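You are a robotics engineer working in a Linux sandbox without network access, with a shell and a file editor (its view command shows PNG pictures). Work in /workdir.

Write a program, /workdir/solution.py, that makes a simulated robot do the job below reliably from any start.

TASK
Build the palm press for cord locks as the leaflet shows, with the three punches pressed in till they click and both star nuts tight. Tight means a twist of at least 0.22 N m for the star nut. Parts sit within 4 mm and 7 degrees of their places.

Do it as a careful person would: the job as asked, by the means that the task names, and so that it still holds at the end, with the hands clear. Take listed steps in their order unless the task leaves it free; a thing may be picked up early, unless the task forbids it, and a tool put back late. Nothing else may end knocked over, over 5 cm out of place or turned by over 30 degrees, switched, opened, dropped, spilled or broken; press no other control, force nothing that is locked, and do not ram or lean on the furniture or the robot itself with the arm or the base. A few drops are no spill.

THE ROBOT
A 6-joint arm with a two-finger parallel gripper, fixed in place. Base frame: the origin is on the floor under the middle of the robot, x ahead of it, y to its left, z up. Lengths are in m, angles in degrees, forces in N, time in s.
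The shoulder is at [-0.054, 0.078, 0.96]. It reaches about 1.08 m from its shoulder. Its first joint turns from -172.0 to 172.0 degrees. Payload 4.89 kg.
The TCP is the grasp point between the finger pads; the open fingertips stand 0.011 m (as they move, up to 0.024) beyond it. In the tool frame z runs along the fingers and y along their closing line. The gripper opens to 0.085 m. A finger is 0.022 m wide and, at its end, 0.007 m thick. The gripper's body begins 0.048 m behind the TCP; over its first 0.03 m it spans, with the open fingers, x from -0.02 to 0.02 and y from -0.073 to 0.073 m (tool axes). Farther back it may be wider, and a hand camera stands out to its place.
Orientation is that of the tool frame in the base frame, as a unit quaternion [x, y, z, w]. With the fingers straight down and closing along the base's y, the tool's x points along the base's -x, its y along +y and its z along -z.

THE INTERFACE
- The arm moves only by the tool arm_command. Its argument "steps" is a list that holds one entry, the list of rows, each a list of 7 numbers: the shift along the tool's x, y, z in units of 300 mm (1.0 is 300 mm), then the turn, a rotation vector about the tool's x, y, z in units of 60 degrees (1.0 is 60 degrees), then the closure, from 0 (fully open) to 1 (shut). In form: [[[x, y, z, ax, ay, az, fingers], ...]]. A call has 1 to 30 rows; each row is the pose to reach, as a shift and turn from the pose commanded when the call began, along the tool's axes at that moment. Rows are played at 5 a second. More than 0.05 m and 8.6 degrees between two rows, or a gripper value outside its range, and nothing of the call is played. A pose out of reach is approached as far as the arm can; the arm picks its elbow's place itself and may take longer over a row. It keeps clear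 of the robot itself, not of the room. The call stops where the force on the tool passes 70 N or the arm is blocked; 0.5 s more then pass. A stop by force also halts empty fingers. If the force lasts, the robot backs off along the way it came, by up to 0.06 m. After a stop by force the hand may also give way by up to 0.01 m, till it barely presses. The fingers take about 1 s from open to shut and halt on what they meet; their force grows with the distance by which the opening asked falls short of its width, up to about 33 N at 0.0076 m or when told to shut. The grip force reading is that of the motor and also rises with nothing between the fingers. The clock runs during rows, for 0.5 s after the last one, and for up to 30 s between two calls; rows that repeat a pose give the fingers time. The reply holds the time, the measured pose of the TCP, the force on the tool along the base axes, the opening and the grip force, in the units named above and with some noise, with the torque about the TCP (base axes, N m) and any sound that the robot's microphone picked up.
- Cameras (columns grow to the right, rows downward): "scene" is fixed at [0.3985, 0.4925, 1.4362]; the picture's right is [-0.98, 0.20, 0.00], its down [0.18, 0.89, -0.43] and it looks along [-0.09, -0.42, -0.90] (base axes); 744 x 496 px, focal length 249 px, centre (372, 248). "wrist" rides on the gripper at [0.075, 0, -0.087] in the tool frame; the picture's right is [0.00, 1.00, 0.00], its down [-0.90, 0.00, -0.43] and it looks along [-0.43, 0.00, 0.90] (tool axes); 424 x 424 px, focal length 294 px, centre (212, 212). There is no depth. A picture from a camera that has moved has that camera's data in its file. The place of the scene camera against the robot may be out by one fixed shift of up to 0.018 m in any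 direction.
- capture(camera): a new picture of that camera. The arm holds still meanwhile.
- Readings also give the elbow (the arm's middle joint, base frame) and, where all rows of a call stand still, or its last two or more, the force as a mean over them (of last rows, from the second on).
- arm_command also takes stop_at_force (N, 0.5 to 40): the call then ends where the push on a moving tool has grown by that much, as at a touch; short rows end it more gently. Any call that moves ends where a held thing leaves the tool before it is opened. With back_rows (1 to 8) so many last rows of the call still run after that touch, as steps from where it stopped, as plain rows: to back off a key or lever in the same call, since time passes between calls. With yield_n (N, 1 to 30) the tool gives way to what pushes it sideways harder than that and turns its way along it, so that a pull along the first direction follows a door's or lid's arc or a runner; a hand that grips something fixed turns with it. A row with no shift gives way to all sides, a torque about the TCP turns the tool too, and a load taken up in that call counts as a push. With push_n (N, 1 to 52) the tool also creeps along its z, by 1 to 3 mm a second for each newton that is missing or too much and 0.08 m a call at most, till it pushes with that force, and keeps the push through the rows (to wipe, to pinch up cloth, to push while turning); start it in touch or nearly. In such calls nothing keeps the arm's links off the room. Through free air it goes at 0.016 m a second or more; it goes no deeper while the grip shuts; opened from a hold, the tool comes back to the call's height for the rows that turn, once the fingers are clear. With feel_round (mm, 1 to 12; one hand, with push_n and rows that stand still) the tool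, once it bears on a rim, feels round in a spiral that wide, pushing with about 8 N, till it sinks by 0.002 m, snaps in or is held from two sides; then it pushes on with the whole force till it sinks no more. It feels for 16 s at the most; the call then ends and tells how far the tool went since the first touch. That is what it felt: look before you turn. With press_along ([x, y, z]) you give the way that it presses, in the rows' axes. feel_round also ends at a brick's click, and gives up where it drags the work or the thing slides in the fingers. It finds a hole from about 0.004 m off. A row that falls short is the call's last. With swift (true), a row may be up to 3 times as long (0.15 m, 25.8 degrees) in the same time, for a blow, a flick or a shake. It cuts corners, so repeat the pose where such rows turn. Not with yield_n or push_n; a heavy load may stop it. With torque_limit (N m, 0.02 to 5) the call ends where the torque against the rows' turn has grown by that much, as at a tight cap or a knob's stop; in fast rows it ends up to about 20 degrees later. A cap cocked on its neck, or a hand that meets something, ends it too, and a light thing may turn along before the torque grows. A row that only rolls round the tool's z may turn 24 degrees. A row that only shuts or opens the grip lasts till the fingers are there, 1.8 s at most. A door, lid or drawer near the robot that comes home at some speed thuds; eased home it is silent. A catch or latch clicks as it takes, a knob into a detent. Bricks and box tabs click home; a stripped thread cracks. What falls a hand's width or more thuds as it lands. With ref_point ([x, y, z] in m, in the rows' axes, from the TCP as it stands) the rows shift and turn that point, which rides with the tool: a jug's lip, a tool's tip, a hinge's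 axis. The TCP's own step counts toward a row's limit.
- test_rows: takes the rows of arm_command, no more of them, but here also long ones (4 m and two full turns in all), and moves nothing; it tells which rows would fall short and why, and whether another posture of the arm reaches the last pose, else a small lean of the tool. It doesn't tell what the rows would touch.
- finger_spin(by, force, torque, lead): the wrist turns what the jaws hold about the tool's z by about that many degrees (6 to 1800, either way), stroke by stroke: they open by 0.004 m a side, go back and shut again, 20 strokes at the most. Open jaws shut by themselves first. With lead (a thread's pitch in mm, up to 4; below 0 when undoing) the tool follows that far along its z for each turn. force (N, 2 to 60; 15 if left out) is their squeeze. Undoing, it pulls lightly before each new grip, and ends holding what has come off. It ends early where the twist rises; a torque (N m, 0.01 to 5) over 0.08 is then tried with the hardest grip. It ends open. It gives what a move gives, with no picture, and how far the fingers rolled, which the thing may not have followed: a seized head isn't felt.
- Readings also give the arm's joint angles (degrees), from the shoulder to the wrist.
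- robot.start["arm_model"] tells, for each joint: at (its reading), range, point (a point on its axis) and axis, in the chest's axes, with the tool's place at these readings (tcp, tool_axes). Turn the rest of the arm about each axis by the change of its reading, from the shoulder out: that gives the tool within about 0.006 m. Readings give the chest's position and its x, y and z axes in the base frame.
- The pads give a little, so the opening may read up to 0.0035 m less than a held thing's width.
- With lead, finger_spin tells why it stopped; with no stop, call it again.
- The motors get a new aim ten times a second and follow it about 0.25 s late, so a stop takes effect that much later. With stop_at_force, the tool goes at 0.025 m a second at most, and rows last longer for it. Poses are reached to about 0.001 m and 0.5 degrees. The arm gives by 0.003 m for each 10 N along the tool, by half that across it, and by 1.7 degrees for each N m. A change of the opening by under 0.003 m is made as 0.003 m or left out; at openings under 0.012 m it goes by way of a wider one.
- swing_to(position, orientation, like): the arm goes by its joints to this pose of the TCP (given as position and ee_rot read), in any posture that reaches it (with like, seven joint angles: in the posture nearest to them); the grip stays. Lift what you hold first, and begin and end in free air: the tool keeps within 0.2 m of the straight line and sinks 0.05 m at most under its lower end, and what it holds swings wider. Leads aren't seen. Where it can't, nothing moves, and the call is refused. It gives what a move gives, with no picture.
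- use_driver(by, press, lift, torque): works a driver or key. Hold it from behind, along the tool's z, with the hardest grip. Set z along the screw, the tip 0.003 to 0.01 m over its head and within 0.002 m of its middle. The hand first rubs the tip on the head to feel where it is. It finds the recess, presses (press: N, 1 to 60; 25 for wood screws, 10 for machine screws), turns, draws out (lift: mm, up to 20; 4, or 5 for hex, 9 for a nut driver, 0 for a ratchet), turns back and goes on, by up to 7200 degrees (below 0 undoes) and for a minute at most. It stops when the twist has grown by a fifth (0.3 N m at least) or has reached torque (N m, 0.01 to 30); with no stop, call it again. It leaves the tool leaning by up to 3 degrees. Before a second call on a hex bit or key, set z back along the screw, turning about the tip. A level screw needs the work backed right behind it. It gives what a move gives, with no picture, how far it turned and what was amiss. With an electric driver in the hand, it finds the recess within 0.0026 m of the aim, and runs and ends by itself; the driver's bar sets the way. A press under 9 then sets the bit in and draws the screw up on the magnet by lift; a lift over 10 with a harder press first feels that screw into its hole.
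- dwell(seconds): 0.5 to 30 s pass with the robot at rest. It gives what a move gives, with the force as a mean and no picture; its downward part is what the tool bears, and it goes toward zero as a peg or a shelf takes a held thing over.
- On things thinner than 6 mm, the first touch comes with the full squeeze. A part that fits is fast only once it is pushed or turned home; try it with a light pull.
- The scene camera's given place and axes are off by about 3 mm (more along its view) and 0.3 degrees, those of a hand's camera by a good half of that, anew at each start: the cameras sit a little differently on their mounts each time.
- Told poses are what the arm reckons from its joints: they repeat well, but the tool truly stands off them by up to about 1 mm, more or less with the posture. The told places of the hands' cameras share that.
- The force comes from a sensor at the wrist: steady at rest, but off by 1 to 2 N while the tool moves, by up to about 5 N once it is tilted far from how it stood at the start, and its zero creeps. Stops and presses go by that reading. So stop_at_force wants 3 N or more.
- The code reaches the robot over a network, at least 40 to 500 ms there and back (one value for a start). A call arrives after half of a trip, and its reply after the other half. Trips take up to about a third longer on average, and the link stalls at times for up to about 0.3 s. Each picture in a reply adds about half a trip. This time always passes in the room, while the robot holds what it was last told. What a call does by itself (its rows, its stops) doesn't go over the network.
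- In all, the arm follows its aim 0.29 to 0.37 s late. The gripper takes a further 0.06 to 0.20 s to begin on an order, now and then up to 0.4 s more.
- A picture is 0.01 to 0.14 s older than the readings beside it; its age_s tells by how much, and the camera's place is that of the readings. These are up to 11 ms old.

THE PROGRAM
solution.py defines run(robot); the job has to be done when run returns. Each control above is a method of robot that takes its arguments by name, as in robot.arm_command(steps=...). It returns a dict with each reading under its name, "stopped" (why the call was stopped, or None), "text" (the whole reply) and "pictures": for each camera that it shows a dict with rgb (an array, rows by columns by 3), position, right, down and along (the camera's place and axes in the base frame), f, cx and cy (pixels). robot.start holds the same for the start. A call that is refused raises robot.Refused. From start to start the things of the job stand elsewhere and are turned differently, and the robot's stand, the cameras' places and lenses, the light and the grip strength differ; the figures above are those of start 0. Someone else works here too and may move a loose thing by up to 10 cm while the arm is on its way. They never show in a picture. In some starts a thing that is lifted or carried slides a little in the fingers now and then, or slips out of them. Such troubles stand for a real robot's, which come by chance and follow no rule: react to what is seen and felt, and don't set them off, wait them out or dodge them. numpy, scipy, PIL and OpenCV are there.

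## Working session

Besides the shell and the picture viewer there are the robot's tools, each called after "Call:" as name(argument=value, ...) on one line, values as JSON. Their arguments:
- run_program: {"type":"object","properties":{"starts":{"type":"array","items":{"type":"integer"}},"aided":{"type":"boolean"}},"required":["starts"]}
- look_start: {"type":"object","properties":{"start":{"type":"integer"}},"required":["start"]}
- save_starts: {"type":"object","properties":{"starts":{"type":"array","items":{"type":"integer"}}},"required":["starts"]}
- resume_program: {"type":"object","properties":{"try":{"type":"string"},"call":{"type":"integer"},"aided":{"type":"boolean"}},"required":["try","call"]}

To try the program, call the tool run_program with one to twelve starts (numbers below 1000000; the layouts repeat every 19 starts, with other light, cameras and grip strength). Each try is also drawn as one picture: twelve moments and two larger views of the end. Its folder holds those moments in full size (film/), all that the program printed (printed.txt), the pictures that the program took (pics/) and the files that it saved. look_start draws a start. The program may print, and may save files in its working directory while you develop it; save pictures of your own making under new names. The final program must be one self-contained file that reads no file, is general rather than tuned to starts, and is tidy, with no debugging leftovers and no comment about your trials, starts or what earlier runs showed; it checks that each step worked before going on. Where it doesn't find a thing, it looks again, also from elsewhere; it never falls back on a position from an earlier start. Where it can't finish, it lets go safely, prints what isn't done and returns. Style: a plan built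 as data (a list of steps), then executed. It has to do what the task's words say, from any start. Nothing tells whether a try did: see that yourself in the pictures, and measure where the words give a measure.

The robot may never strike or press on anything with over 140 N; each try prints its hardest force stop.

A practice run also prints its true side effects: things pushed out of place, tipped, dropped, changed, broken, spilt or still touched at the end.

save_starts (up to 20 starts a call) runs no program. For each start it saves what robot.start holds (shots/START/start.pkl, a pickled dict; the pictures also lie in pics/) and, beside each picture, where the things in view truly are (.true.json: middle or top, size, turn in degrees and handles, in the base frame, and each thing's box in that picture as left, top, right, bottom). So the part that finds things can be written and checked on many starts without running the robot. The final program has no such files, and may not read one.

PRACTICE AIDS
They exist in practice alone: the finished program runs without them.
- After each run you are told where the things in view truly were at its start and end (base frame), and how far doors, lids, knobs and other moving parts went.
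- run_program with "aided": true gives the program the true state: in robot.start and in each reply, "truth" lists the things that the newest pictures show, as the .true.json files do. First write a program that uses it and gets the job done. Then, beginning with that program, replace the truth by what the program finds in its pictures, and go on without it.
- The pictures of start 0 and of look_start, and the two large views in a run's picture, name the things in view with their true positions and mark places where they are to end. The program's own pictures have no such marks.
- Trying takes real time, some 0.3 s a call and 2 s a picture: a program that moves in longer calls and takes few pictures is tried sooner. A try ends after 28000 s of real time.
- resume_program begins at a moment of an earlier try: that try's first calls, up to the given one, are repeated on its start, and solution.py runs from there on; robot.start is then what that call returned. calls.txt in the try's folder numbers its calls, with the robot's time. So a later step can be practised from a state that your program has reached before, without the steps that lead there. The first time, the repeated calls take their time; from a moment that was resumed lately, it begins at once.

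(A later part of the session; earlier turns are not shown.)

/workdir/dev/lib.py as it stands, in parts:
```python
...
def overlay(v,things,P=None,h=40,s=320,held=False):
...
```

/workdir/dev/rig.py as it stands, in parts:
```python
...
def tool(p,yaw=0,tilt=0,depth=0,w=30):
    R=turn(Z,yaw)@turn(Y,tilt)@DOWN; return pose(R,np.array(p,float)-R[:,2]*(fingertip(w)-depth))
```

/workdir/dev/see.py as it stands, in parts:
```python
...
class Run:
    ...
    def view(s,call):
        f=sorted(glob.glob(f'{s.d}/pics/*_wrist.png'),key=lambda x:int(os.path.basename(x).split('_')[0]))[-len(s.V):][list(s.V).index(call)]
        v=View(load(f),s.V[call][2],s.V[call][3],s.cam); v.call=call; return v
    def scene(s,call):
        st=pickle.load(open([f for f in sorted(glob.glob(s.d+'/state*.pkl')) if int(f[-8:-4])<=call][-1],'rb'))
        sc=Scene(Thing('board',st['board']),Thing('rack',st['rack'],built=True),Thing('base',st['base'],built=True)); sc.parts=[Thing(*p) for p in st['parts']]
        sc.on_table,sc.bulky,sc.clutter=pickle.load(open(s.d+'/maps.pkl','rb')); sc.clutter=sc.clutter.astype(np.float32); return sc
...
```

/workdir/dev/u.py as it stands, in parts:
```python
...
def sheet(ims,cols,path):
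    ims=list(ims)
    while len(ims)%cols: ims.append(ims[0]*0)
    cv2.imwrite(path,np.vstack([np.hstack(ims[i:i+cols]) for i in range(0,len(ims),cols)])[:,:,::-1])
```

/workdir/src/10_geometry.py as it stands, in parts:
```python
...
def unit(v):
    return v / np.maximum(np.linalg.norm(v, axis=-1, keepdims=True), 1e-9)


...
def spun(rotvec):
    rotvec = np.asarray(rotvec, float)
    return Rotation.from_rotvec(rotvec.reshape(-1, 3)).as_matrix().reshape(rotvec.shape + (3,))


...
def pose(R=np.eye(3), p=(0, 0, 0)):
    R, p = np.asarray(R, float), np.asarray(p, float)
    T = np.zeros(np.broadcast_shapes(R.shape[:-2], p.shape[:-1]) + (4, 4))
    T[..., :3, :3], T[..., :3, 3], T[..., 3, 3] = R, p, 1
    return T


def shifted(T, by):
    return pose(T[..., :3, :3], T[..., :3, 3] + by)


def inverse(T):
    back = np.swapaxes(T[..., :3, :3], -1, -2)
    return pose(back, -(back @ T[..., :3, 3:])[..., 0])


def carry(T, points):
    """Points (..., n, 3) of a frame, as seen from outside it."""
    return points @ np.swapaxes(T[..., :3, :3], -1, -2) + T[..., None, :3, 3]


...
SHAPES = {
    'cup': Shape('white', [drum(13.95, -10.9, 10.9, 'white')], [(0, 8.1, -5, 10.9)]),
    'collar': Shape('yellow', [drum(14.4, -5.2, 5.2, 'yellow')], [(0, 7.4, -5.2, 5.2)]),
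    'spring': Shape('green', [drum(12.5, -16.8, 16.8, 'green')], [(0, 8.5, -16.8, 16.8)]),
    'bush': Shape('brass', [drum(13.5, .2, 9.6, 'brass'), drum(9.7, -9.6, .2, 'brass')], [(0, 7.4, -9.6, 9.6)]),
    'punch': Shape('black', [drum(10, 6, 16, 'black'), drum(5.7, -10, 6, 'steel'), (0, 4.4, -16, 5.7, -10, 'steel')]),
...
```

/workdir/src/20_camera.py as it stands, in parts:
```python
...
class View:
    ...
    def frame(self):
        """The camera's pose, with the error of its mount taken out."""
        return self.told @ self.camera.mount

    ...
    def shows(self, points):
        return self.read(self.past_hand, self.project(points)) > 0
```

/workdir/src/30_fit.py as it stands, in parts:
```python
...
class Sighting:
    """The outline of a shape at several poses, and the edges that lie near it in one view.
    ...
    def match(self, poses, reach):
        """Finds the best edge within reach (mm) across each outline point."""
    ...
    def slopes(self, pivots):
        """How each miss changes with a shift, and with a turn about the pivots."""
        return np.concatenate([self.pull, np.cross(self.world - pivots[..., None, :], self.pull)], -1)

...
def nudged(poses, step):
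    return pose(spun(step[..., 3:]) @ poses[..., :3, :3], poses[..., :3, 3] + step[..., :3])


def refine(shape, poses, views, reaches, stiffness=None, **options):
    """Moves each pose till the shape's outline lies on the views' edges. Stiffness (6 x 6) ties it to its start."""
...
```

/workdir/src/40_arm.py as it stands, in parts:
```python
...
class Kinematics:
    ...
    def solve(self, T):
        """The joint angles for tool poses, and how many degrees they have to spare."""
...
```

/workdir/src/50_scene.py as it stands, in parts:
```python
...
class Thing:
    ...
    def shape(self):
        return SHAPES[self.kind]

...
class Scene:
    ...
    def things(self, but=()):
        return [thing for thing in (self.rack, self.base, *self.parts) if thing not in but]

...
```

Call:
resume_program(try="016_start5", call=57, aided=true)

```text
start 5: the program ran to its end; ended at 258 s after 53 calls; force stops 0; side effects: none; picture: runs/017_start5/film.png
truly, at the start (base frame, m): red ram bar middle [0.58, 0.25, 0.755], turned -90.0 degrees; blue bridge middle [0.846, 0.344, 0.753], turned 139.0 degrees; nest cup middle [0.772, 0.58, 0.76], turned 36.0 degrees; nest cup middle [0.627, 0.612, 0.755], turned -67.0 degrees; nest cup middle [0.805, 0.516, 0.76], turned 45.0 degrees; stop collar middle [0.667, 0.418, 0.754], turned 180.0 degrees; die spring middle [0.584, 0.387, 0.767], turned -75.0 degrees; guide bush middle [0.584, 0.081, 0.759], turned -148.0 degrees; stop collar middle [0.706, 0.577, 0.754], turned -132.0 degrees; die spring middle [0.73, 0.423, 0.767], turned 63.0 degrees; guide bush middle [0.686, 0.094, 0.759], turned 175.0 degrees; push rod middle [0.75, -0.07, 0.792], turned -90.0 degrees; punch middle [0.882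, 0.158, 0.749], turned 18.0 degrees; punch middle [0.764, 0.169, 0.758], turned 7.0 degrees; punch middle [0.853, 0.036, 0.749], turned 120.0 degrees; star nut middle [0.644, -0.111, 0.752], turned -113.0 degrees
truly, at the end (base frame, m): red ram bar middle [0.58, 0.25, 0.755], turned -90.0 degrees; blue bridge middle [0.846, 0.344, 0.753], turned 139.0 degrees; nest cup middle [0.68, 0.25, 0.77], turned 124.0 degrees; nest cup middle [0.578, 0.492, 0.76], turned 166.0 degrees; nest cup middle [0.679, 0.21, 0.77], turned -45.0 degrees; stop collar middle [0.667, 0.418, 0.754], turned 180.0 degrees; die spring middle [0.584, 0.387, 0.767], turned -75.0 degrees; guide bush middle [0.584, 0.081, 0.759], turned -148.0 degrees; stop collar middle [0.706, 0.577, 0.754], turned -132.0 degrees; die spring middle [0.73, 0.423, 0.767], turned 63.0 degrees; guide bush middle [0.686, 0.094, 0.759], turned 175.0 degrees; push rod middle [0.75, -0.07, 0.792], turned -90.0 degrees; punch middle [0.882, 0.158, 0.749], turned 18.0 degrees; punch middle [0.764, 0.169, 0.758], turned 7.0 degrees; punch middle [0.853, 0.036, 0.749], turned 120.0 degrees; star nut middle [0.644, -0.111, 0.752], turned -113.0 degrees
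Stopped: no cup could be brought to its place. Not done: put a nest cup into its pocket
```

```bash
cd /workdir && sed 's/  */ /g' runs/017*/log.txt | cut -c1-190
```

```text
[58] STEP cup 40 cpu 0s wall 106s pics 0
[63] examine cup [626.9 611.3 755.8] t25 m0.74 moved 0.8 [60, 63]
[63] plan seat c2 lean 10 w27.9+10 3s
[65] confirm [ 0. -0. -0.] s0.68 p0.88 ERR[-0.1 -0.7 0.8] t24/25 
[68] pick True w27.3
[70] in hand [-3.7 -0.7 1.3] [-0.2 -3.4 0. ] ['s0.50 p0.65', 's0.76 p0.72'] w27.3 ERR[ 0.5 2.8 -2.9] t3/1
[72] in hand [ 0.3 -0.1 -0.3] [-0.1 0.5 0. ] ['s0.80 p0.89'] w27.3 ERR[-1.8 1.7 -2. ] t1/3
[72] locate base [0. 0.4 0.3] [-0.03, 0.01, 0.03]
[81] lower False rise 2 calls 9 lean 12 end [-0.5 0.8 24.3] F [-0.1 -0.1 0.1] hits [5.3, 5.3, 5.0]
[83] in hand [ 0.1 -0. -0.2] [-0.1 0.1 0. ] ['s0.79 p0.88'] w27.3 ERR[-2. 1.6 -2.6] t0/2
[83] locate base [0. 0.4 0.3] [-0.01, 0.0, 0.05]
[92] lower False rise 2 calls 9 lean 12 end [-0.4 0.7 23.5] F [-0.5 -0.2 0.1] hits [5.4, 5.7, 5.4]
[94] in hand [ 0.1 0. -0.1] [-0. -0. 0.] ['s0.80 p0.88'] w27.3 ERR[-2. 1.3 -2.4] t0/2
[94] locate base [-0.1 0.4 0.1] [-0.01, 0.01, 0.02]
[103] lower False rise 2 calls 9 lean 12 end [ 0.5 0.7 24.1] F [-0.5 -0.1 -0.2] hits [5.7, 5.7, 5.7]
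[106] in hand [-0.1 -0. 0.2] [-0. 0.5 0. ] ['s0.67 p0.82'] w27.3 ERR[ 2.4 -2.2 -2.3] t1/3
[110] END cpu 5s wall 260s pics 8
```

```bash
cd /workdir/dev && python3 - <<'E'
from see import *
ims=[]
R=Run('017'); h=[r for r in R.rec if r[0]=='held']; g=inverse(R.V[h[0][3][0]][2])@h[0][4]; v=R.view(72); T=v.tool@shifted(g,-Y*.75)
ims.append(overlay(v,[('cup',T)],T[:3,3],52,600,True))
R=Run('016_start5'); h=[r for r in R.rec if r[0]=='held']; r=h[0]; v=R.view(r[3][0]); T=shifted(r[4],-v.tool[:3,1]*.75)
ims.append(overlay(v,[('cup',T)],T[:3,3],52,600,True)); print(g[:3,3],(inverse(v.tool)@T)[:3,3])
sheet(ims,2,'../view/a.png')
E
```

```text
[ 7.   -0.   24.37] [ 7.   -0.75 22.88]
```

View /workdir/view/a.png

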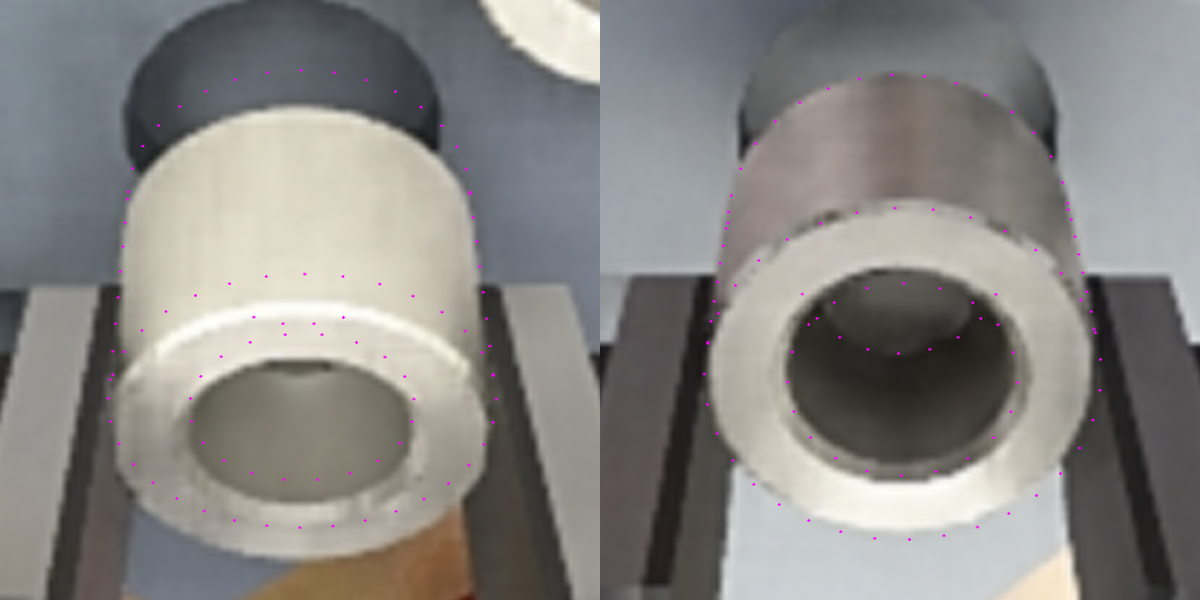

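```bash
cd /workdir/dev && cat > recal.py <<'E'
from see import *
def sets(R):
    out=[]; last=None
    for r in R.rec:
        if r[0]=='refit' and len(r[3])==2 and r[3][0]>21: last=r
        if r[0]=='confirm' and last is not None and last[1]==r[1] and last[4]>.45: out.append([r[1],r[2].copy(),[*last[3],*r[3]]]); last=None
    return out
def joint(groups,mount,reaches=(1.5,1,1,.8,.8,.8)):
    error=np.r_[mount[:3,3],Rotation.from_matrix(mount[:3,:3]).as_rotvec()]; prior=np.diag([.5]*3+[1e5]*3)
    for reach in reaches:
        size=6*len(groups)+6; N=np.diag(np.tile([.3,.3,.3,60,60,60],len(groups)+1)); d=np.zeros(size); N[-6:,-6:]+=prior; d[-6:]-=prior@error
        for k,(kind,T,vs) in enumerate(groups):
            for v in vs:
                s=Sighting(SHAPES[kind],T[None],v).match(T[None],reach); bc=(s.slopes(v.eye)[0].reshape(-1,2,3)@v.frame[:3,:3]).reshape(-1,6); J=np.c_[s.slopes(T[:3,3])[0],-bc]; c=np.r_[6*k:6*k+6,size-6:size]
                N[np.ix_(c,c)]+=J.T@(J*s.weight[0,:,None]); d[c]+=J.T@(s.weight[0]*s.miss[0])
        st=np.linalg.solve(N,d).reshape(-1,6)
        for g,o in zip(groups,st): g[1][:]=nudged(g[1],o)
        error+=st[-1]; mount[:]=pose(spun(error[3:]),error[:3])
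def show(m): return f'{m[:3,3]} {np.degrees(Rotation.from_matrix(m[:3,:3]).as_rotvec())}'
if __name__=='__main__':
  for run in sys.argv[1:]:
    R=Run(run); print(run,'online',show(R.cam.mount)); sc=R.scene(21); sv=[R.view(c) for c in list(R.V)[2:10]]
    G=[[k,T,[R.view(c) for c in cs]] for k,T,cs in sets(R)[:16] if k!='spring']
    far=[[t.kind,t.pose.copy(),[v for v in sv if v.shows(carry(t.pose,t.shape.creases[::8])).mean()>.25]] for t in sc.things() if t.merit>.5]
    joint(G,R.cam.mount); print(' close only',show(R.cam.mount))
    joint(G+far,R.cam.mount); print(' close+far',show(R.cam.mount))
E
export OMP_NUM_THREADS=1 OPENBLAS_NUM_THREADS=1; python3 recal.py 016_start15 016_start5; cat resid.py
```

```text
016_start15 online [ 0.93 -0.46 -2.31] [-0.07 -0.05 -0.21]
 close only [ 0.84 -0.11 -1.29] [-0.01 -0.04 -0.13]
 close+far [ 0.87 -0.03 -1.23] [ 0.03 -0.04 -0.21]
016_start5 online [-2.22 -0.3   0.2 ] [-0.03  0.05 -0.11]
 close only [-2.12 -0.25 -0.38] [-0.04  0.02  0.03]
 close+far [-2.2  -0.25 -0.33] [-0.05  0.05 -0.11]
from lib import *
from collections import defaultdict
R=defaultdict(list)
for s in range(19,38):
    lab,m0=pickle.load(open(f'lab{s}.pkl','rb')); views,_,_=dataset(s,m0)
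    for k,T in lab:
        if k in('rack',): continue
        sh=SHAPES[k]; vs=nearest_views(views[1:],T[:3,3],5); T=refine(sh,T[None],vs,(1.5,1,1))[0]
        for v in vs[:2]:
            g=Sighting(sh,T[None],v).match(T[None],1.5); P=g.points[0]; n=len(sh.creases)
            at=np.array(sorted({0}|{c[0] for c in (*sh.cones,*sh.bores)})); c=at[abs(P[:,:1]-at).argmin(1)]; rad=(P-np.outer(c,X))*[1,1,0]; r=np.linalg.norm(rad,axis=1)
            dr=(g.pull[0]*(unit(rad)@T[:3,:3].T)).sum(1)/g.scale; dz=g.pull[0]@T[:3,2]/g.scale; m=g.miss[0]/g.scale
            for i in np.nonzero(g.shown[0]&(g.strength[0]>.3))[0]:
                if sh.slab and r[i]>15: key=(k,'slab',round(P[i,2]))
                elif sh.star and r[i]>13: key=(k,'star',round(P[i,2]))
                else: key=(k,round(r[i],1),round(P[i,2],1)) if i<n else (k,'side',round(r[i]))
                R[key].append((dr[i],dz[i],m[i]))
for key,x in sorted(R.items(),key=str):
    x=np.array(x)
    if len(x)<150 or key[1]=='slab': continue
    w=np.ones(len(x))
    for i in range(8):
        A=x[:,:2]; sol=np.linalg.solve(A.T@(A*w[:,None])+np.eye(2)*w.sum()*.02,A.T@(w*x[:,2])); e=x[:,2]-A@sol; w=1/(1+(e/.4)**2)
    print(key,len(x),'dr,dz',sol,'mad',np.median(abs(e)).round(2),end=' | ' if key[1]!='side' else '\n')
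```

```bash
cd /workdir/dev && cat > resid2.py <<'E'
from recal import *
from collections import defaultdict
rows=defaultdict(list)
for run in sys.argv[1:]:
    R=Run(run); S=sets(R); S=[s for s in S if s[1][2,3]<800 or s[0]=='rod']
    G=[[k,T,[R.view(c) for c in cs]] for k,T,cs in S]; joint([g for g in G if g[0]!='spring'],R.cam.mount)
    for k,T,vs in G:
        sh=SHAPES[k]; T=refine(sh,T[None],vs,(1,1,1))[0]; A=[];keys=[];M=[];W=[]
        for v in vs:
            g=Sighting(sh,T[None],v).match(T[None],1.3); P=g.points[0]; n=len(sh.creases)
            at=np.array(sorted({0}|{c[0] for c in (*sh.cones,*sh.bores)})); c=at[abs(P[:,:1]-at).argmin(1)]; rad=(P-np.outer(c,X))*[1,1,0]; r=np.linalg.norm(rad,axis=1)
            dr=(g.pull[0]*(unit(rad)@T[:3,:3].T)).sum(1); dz=g.pull[0]@T[:3,2]; J=g.slopes(T[:3,3])[0]; dy=(g.pull[0]@T[:3,1])*np.sign(P[:,1])
            for i in np.nonzero(g.shown[0]&(g.strength[0]>.3))[0]:
                a=dr[i]
                if sh.slab and r[i]>12: key=('slab',round(P[i,2])); a=dy[i] if abs(P[i,0])<97 else (g.pull[0,i]@T[:3,0])*np.sign(P[i,0])
                elif sh.star and r[i]>13: key=('star',round(P[i,2]))
                elif sh.dome and P[i,2]>34.01: key=('dome',)
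                else: key=(round(float(r[i]),1),round(float(P[i,2]),1)) if i<n else ('side',round(r[i]))
                A.append(np.r_[J[i],a,dz[i]]); keys.append(key); M.append(g.miss[0,i]); W.append(g.strength[0,i])
        rows[k].append((np.array(A),keys,np.array(M),np.array(W)))
for k,L in rows.items():
    keys=sorted({q for l in L for q in l[1]},key=str); n=6*len(L)+2*len(keys); A=[]
    for j,(a,ks,m,w) in enumerate(L):
        B=np.zeros((len(a),n)); B[:,6*j:6*j+6]=a[:,:6]; c=6*len(L)+2*np.array([keys.index(q) for q in ks]); B[np.arange(len(a)),c]=a[:,6]; B[np.arange(len(a)),c+1]=a[:,7]; A.append(B)
    A=np.concatenate(A); m=np.concatenate([l[2] for l in L]); w0=np.concatenate([l[3] for l in L]); w=w0
    for i in range(10):
        sol=np.linalg.solve(A.T@(A*w[:,None])+np.diag(np.r_[np.tile([.1,.1,.1,30,30,30],len(L)),np.full(2*len(keys),4.)]),A.T@(w*m)); e=m-A@sol; w=w0/(1+(e/.6)**2)
    cnt=[sum(l[1].count(q) for l in L) for q in keys]
    print(k,len(L),'mad',np.median(abs(m)).round(2),np.median(abs(e)).round(2),' '.join(f'{q}:{sol[6*len(L)+2*i]:+.2f},{sol[6*len(L)+2*i+1]:+.2f}' for i,q in enumerate(keys) if cnt[i]>25).replace("'",''))
E
export OMP_NUM_THREADS=1 OPENBLAS_NUM_THREADS=1; python3 resid2.py 016_start15 016_start5; python3 see.py 016_start15 93 235 318 464 509 176
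```

```text
cup 6 mad 0.36 0.26 (side, 14):-0.02,-0.00 (13.9, -10.9):-0.01,+0.85 (13.9, 10.9):-0.07,-0.27 (14.0, -10.9):-0.19,+0.34 (14.0, 10.9):-0.07,-0.17 (8.1, -5.0):-0.32,+0.20 (8.1, 10.9):+0.00,-0.88
collar 4 mad 0.3 0.22 (side, 14):-0.10,-0.00 (14.4, -5.2):-0.03,+0.14 (14.4, 5.2):+0.01,-0.20 (7.4, -5.2):+0.25,+0.16 (7.4, 5.2):+0.14,-0.10
spring 6 mad 0.52 0.52 (side, 12):-0.03,-0.00 (side, 13):+0.02,+0.00 (12.5, -16.8):-0.22,-0.42 (12.5, 16.8):+0.10,+0.08 (8.5, -16.8):+0.15,+0.11 (8.5, 16.8):+0.03,+0.20
ram 2 mad 0.2 0.18 (slab, -6):-0.08,-0.18 (slab, 6):+0.03,-0.07 (10.1, -5.8):+0.18,+0.04 (10.1, 5.8):+0.18,+0.08 (6.1, -5.8):+0.13,+0.02 (6.1, 5.8):+0.14,+0.11
bush 6 mad 0.41 0.34 (side, 10):+0.13,+0.00 (side, 14):+0.13,+0.00 (13.5, 0.2):+0.15,+0.11 (13.5, 9.6):-0.06,-0.15 (7.4, -9.6):-0.16,+0.11 (7.4, 9.6):+0.21,-0.24 (9.7, -9.6):-0.07,+0.05 (9.7, 0.2):+0.23,+0.15
punch 5 mad 0.42 0.29 (side, 10):+0.14,+0.00 (side, 5):+0.48,-0.10 (side, 6):+0.26,-0.00 (10.0, 16.0):-0.27,-0.07 (10.0, 6.0):+0.28,+0.03 (4.4, -16.0):+0.19,+0.08 (5.7, 6.0):+0.36,+0.06
bridge 1 mad 0.21 0.18 (slab, -6):-0.13,+0.05 (slab, 6):-0.10,-0.02 (4.4, 5.8):+0.01,-0.16 (6.4, 5.8):+0.16,-0.01
nut 3 mad 0.18 0.17 (star, -3):+0.02,+0.01 (star, 8):+0.05,-0.18 (4.0, 8.0):+0.14,-0.07
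rod 1 mad 0.45 0.22 (dome,):-0.24,-0.46 (side, 6):+0.15,+0.00 (19.0, 22.5):-0.21,+0.38
```

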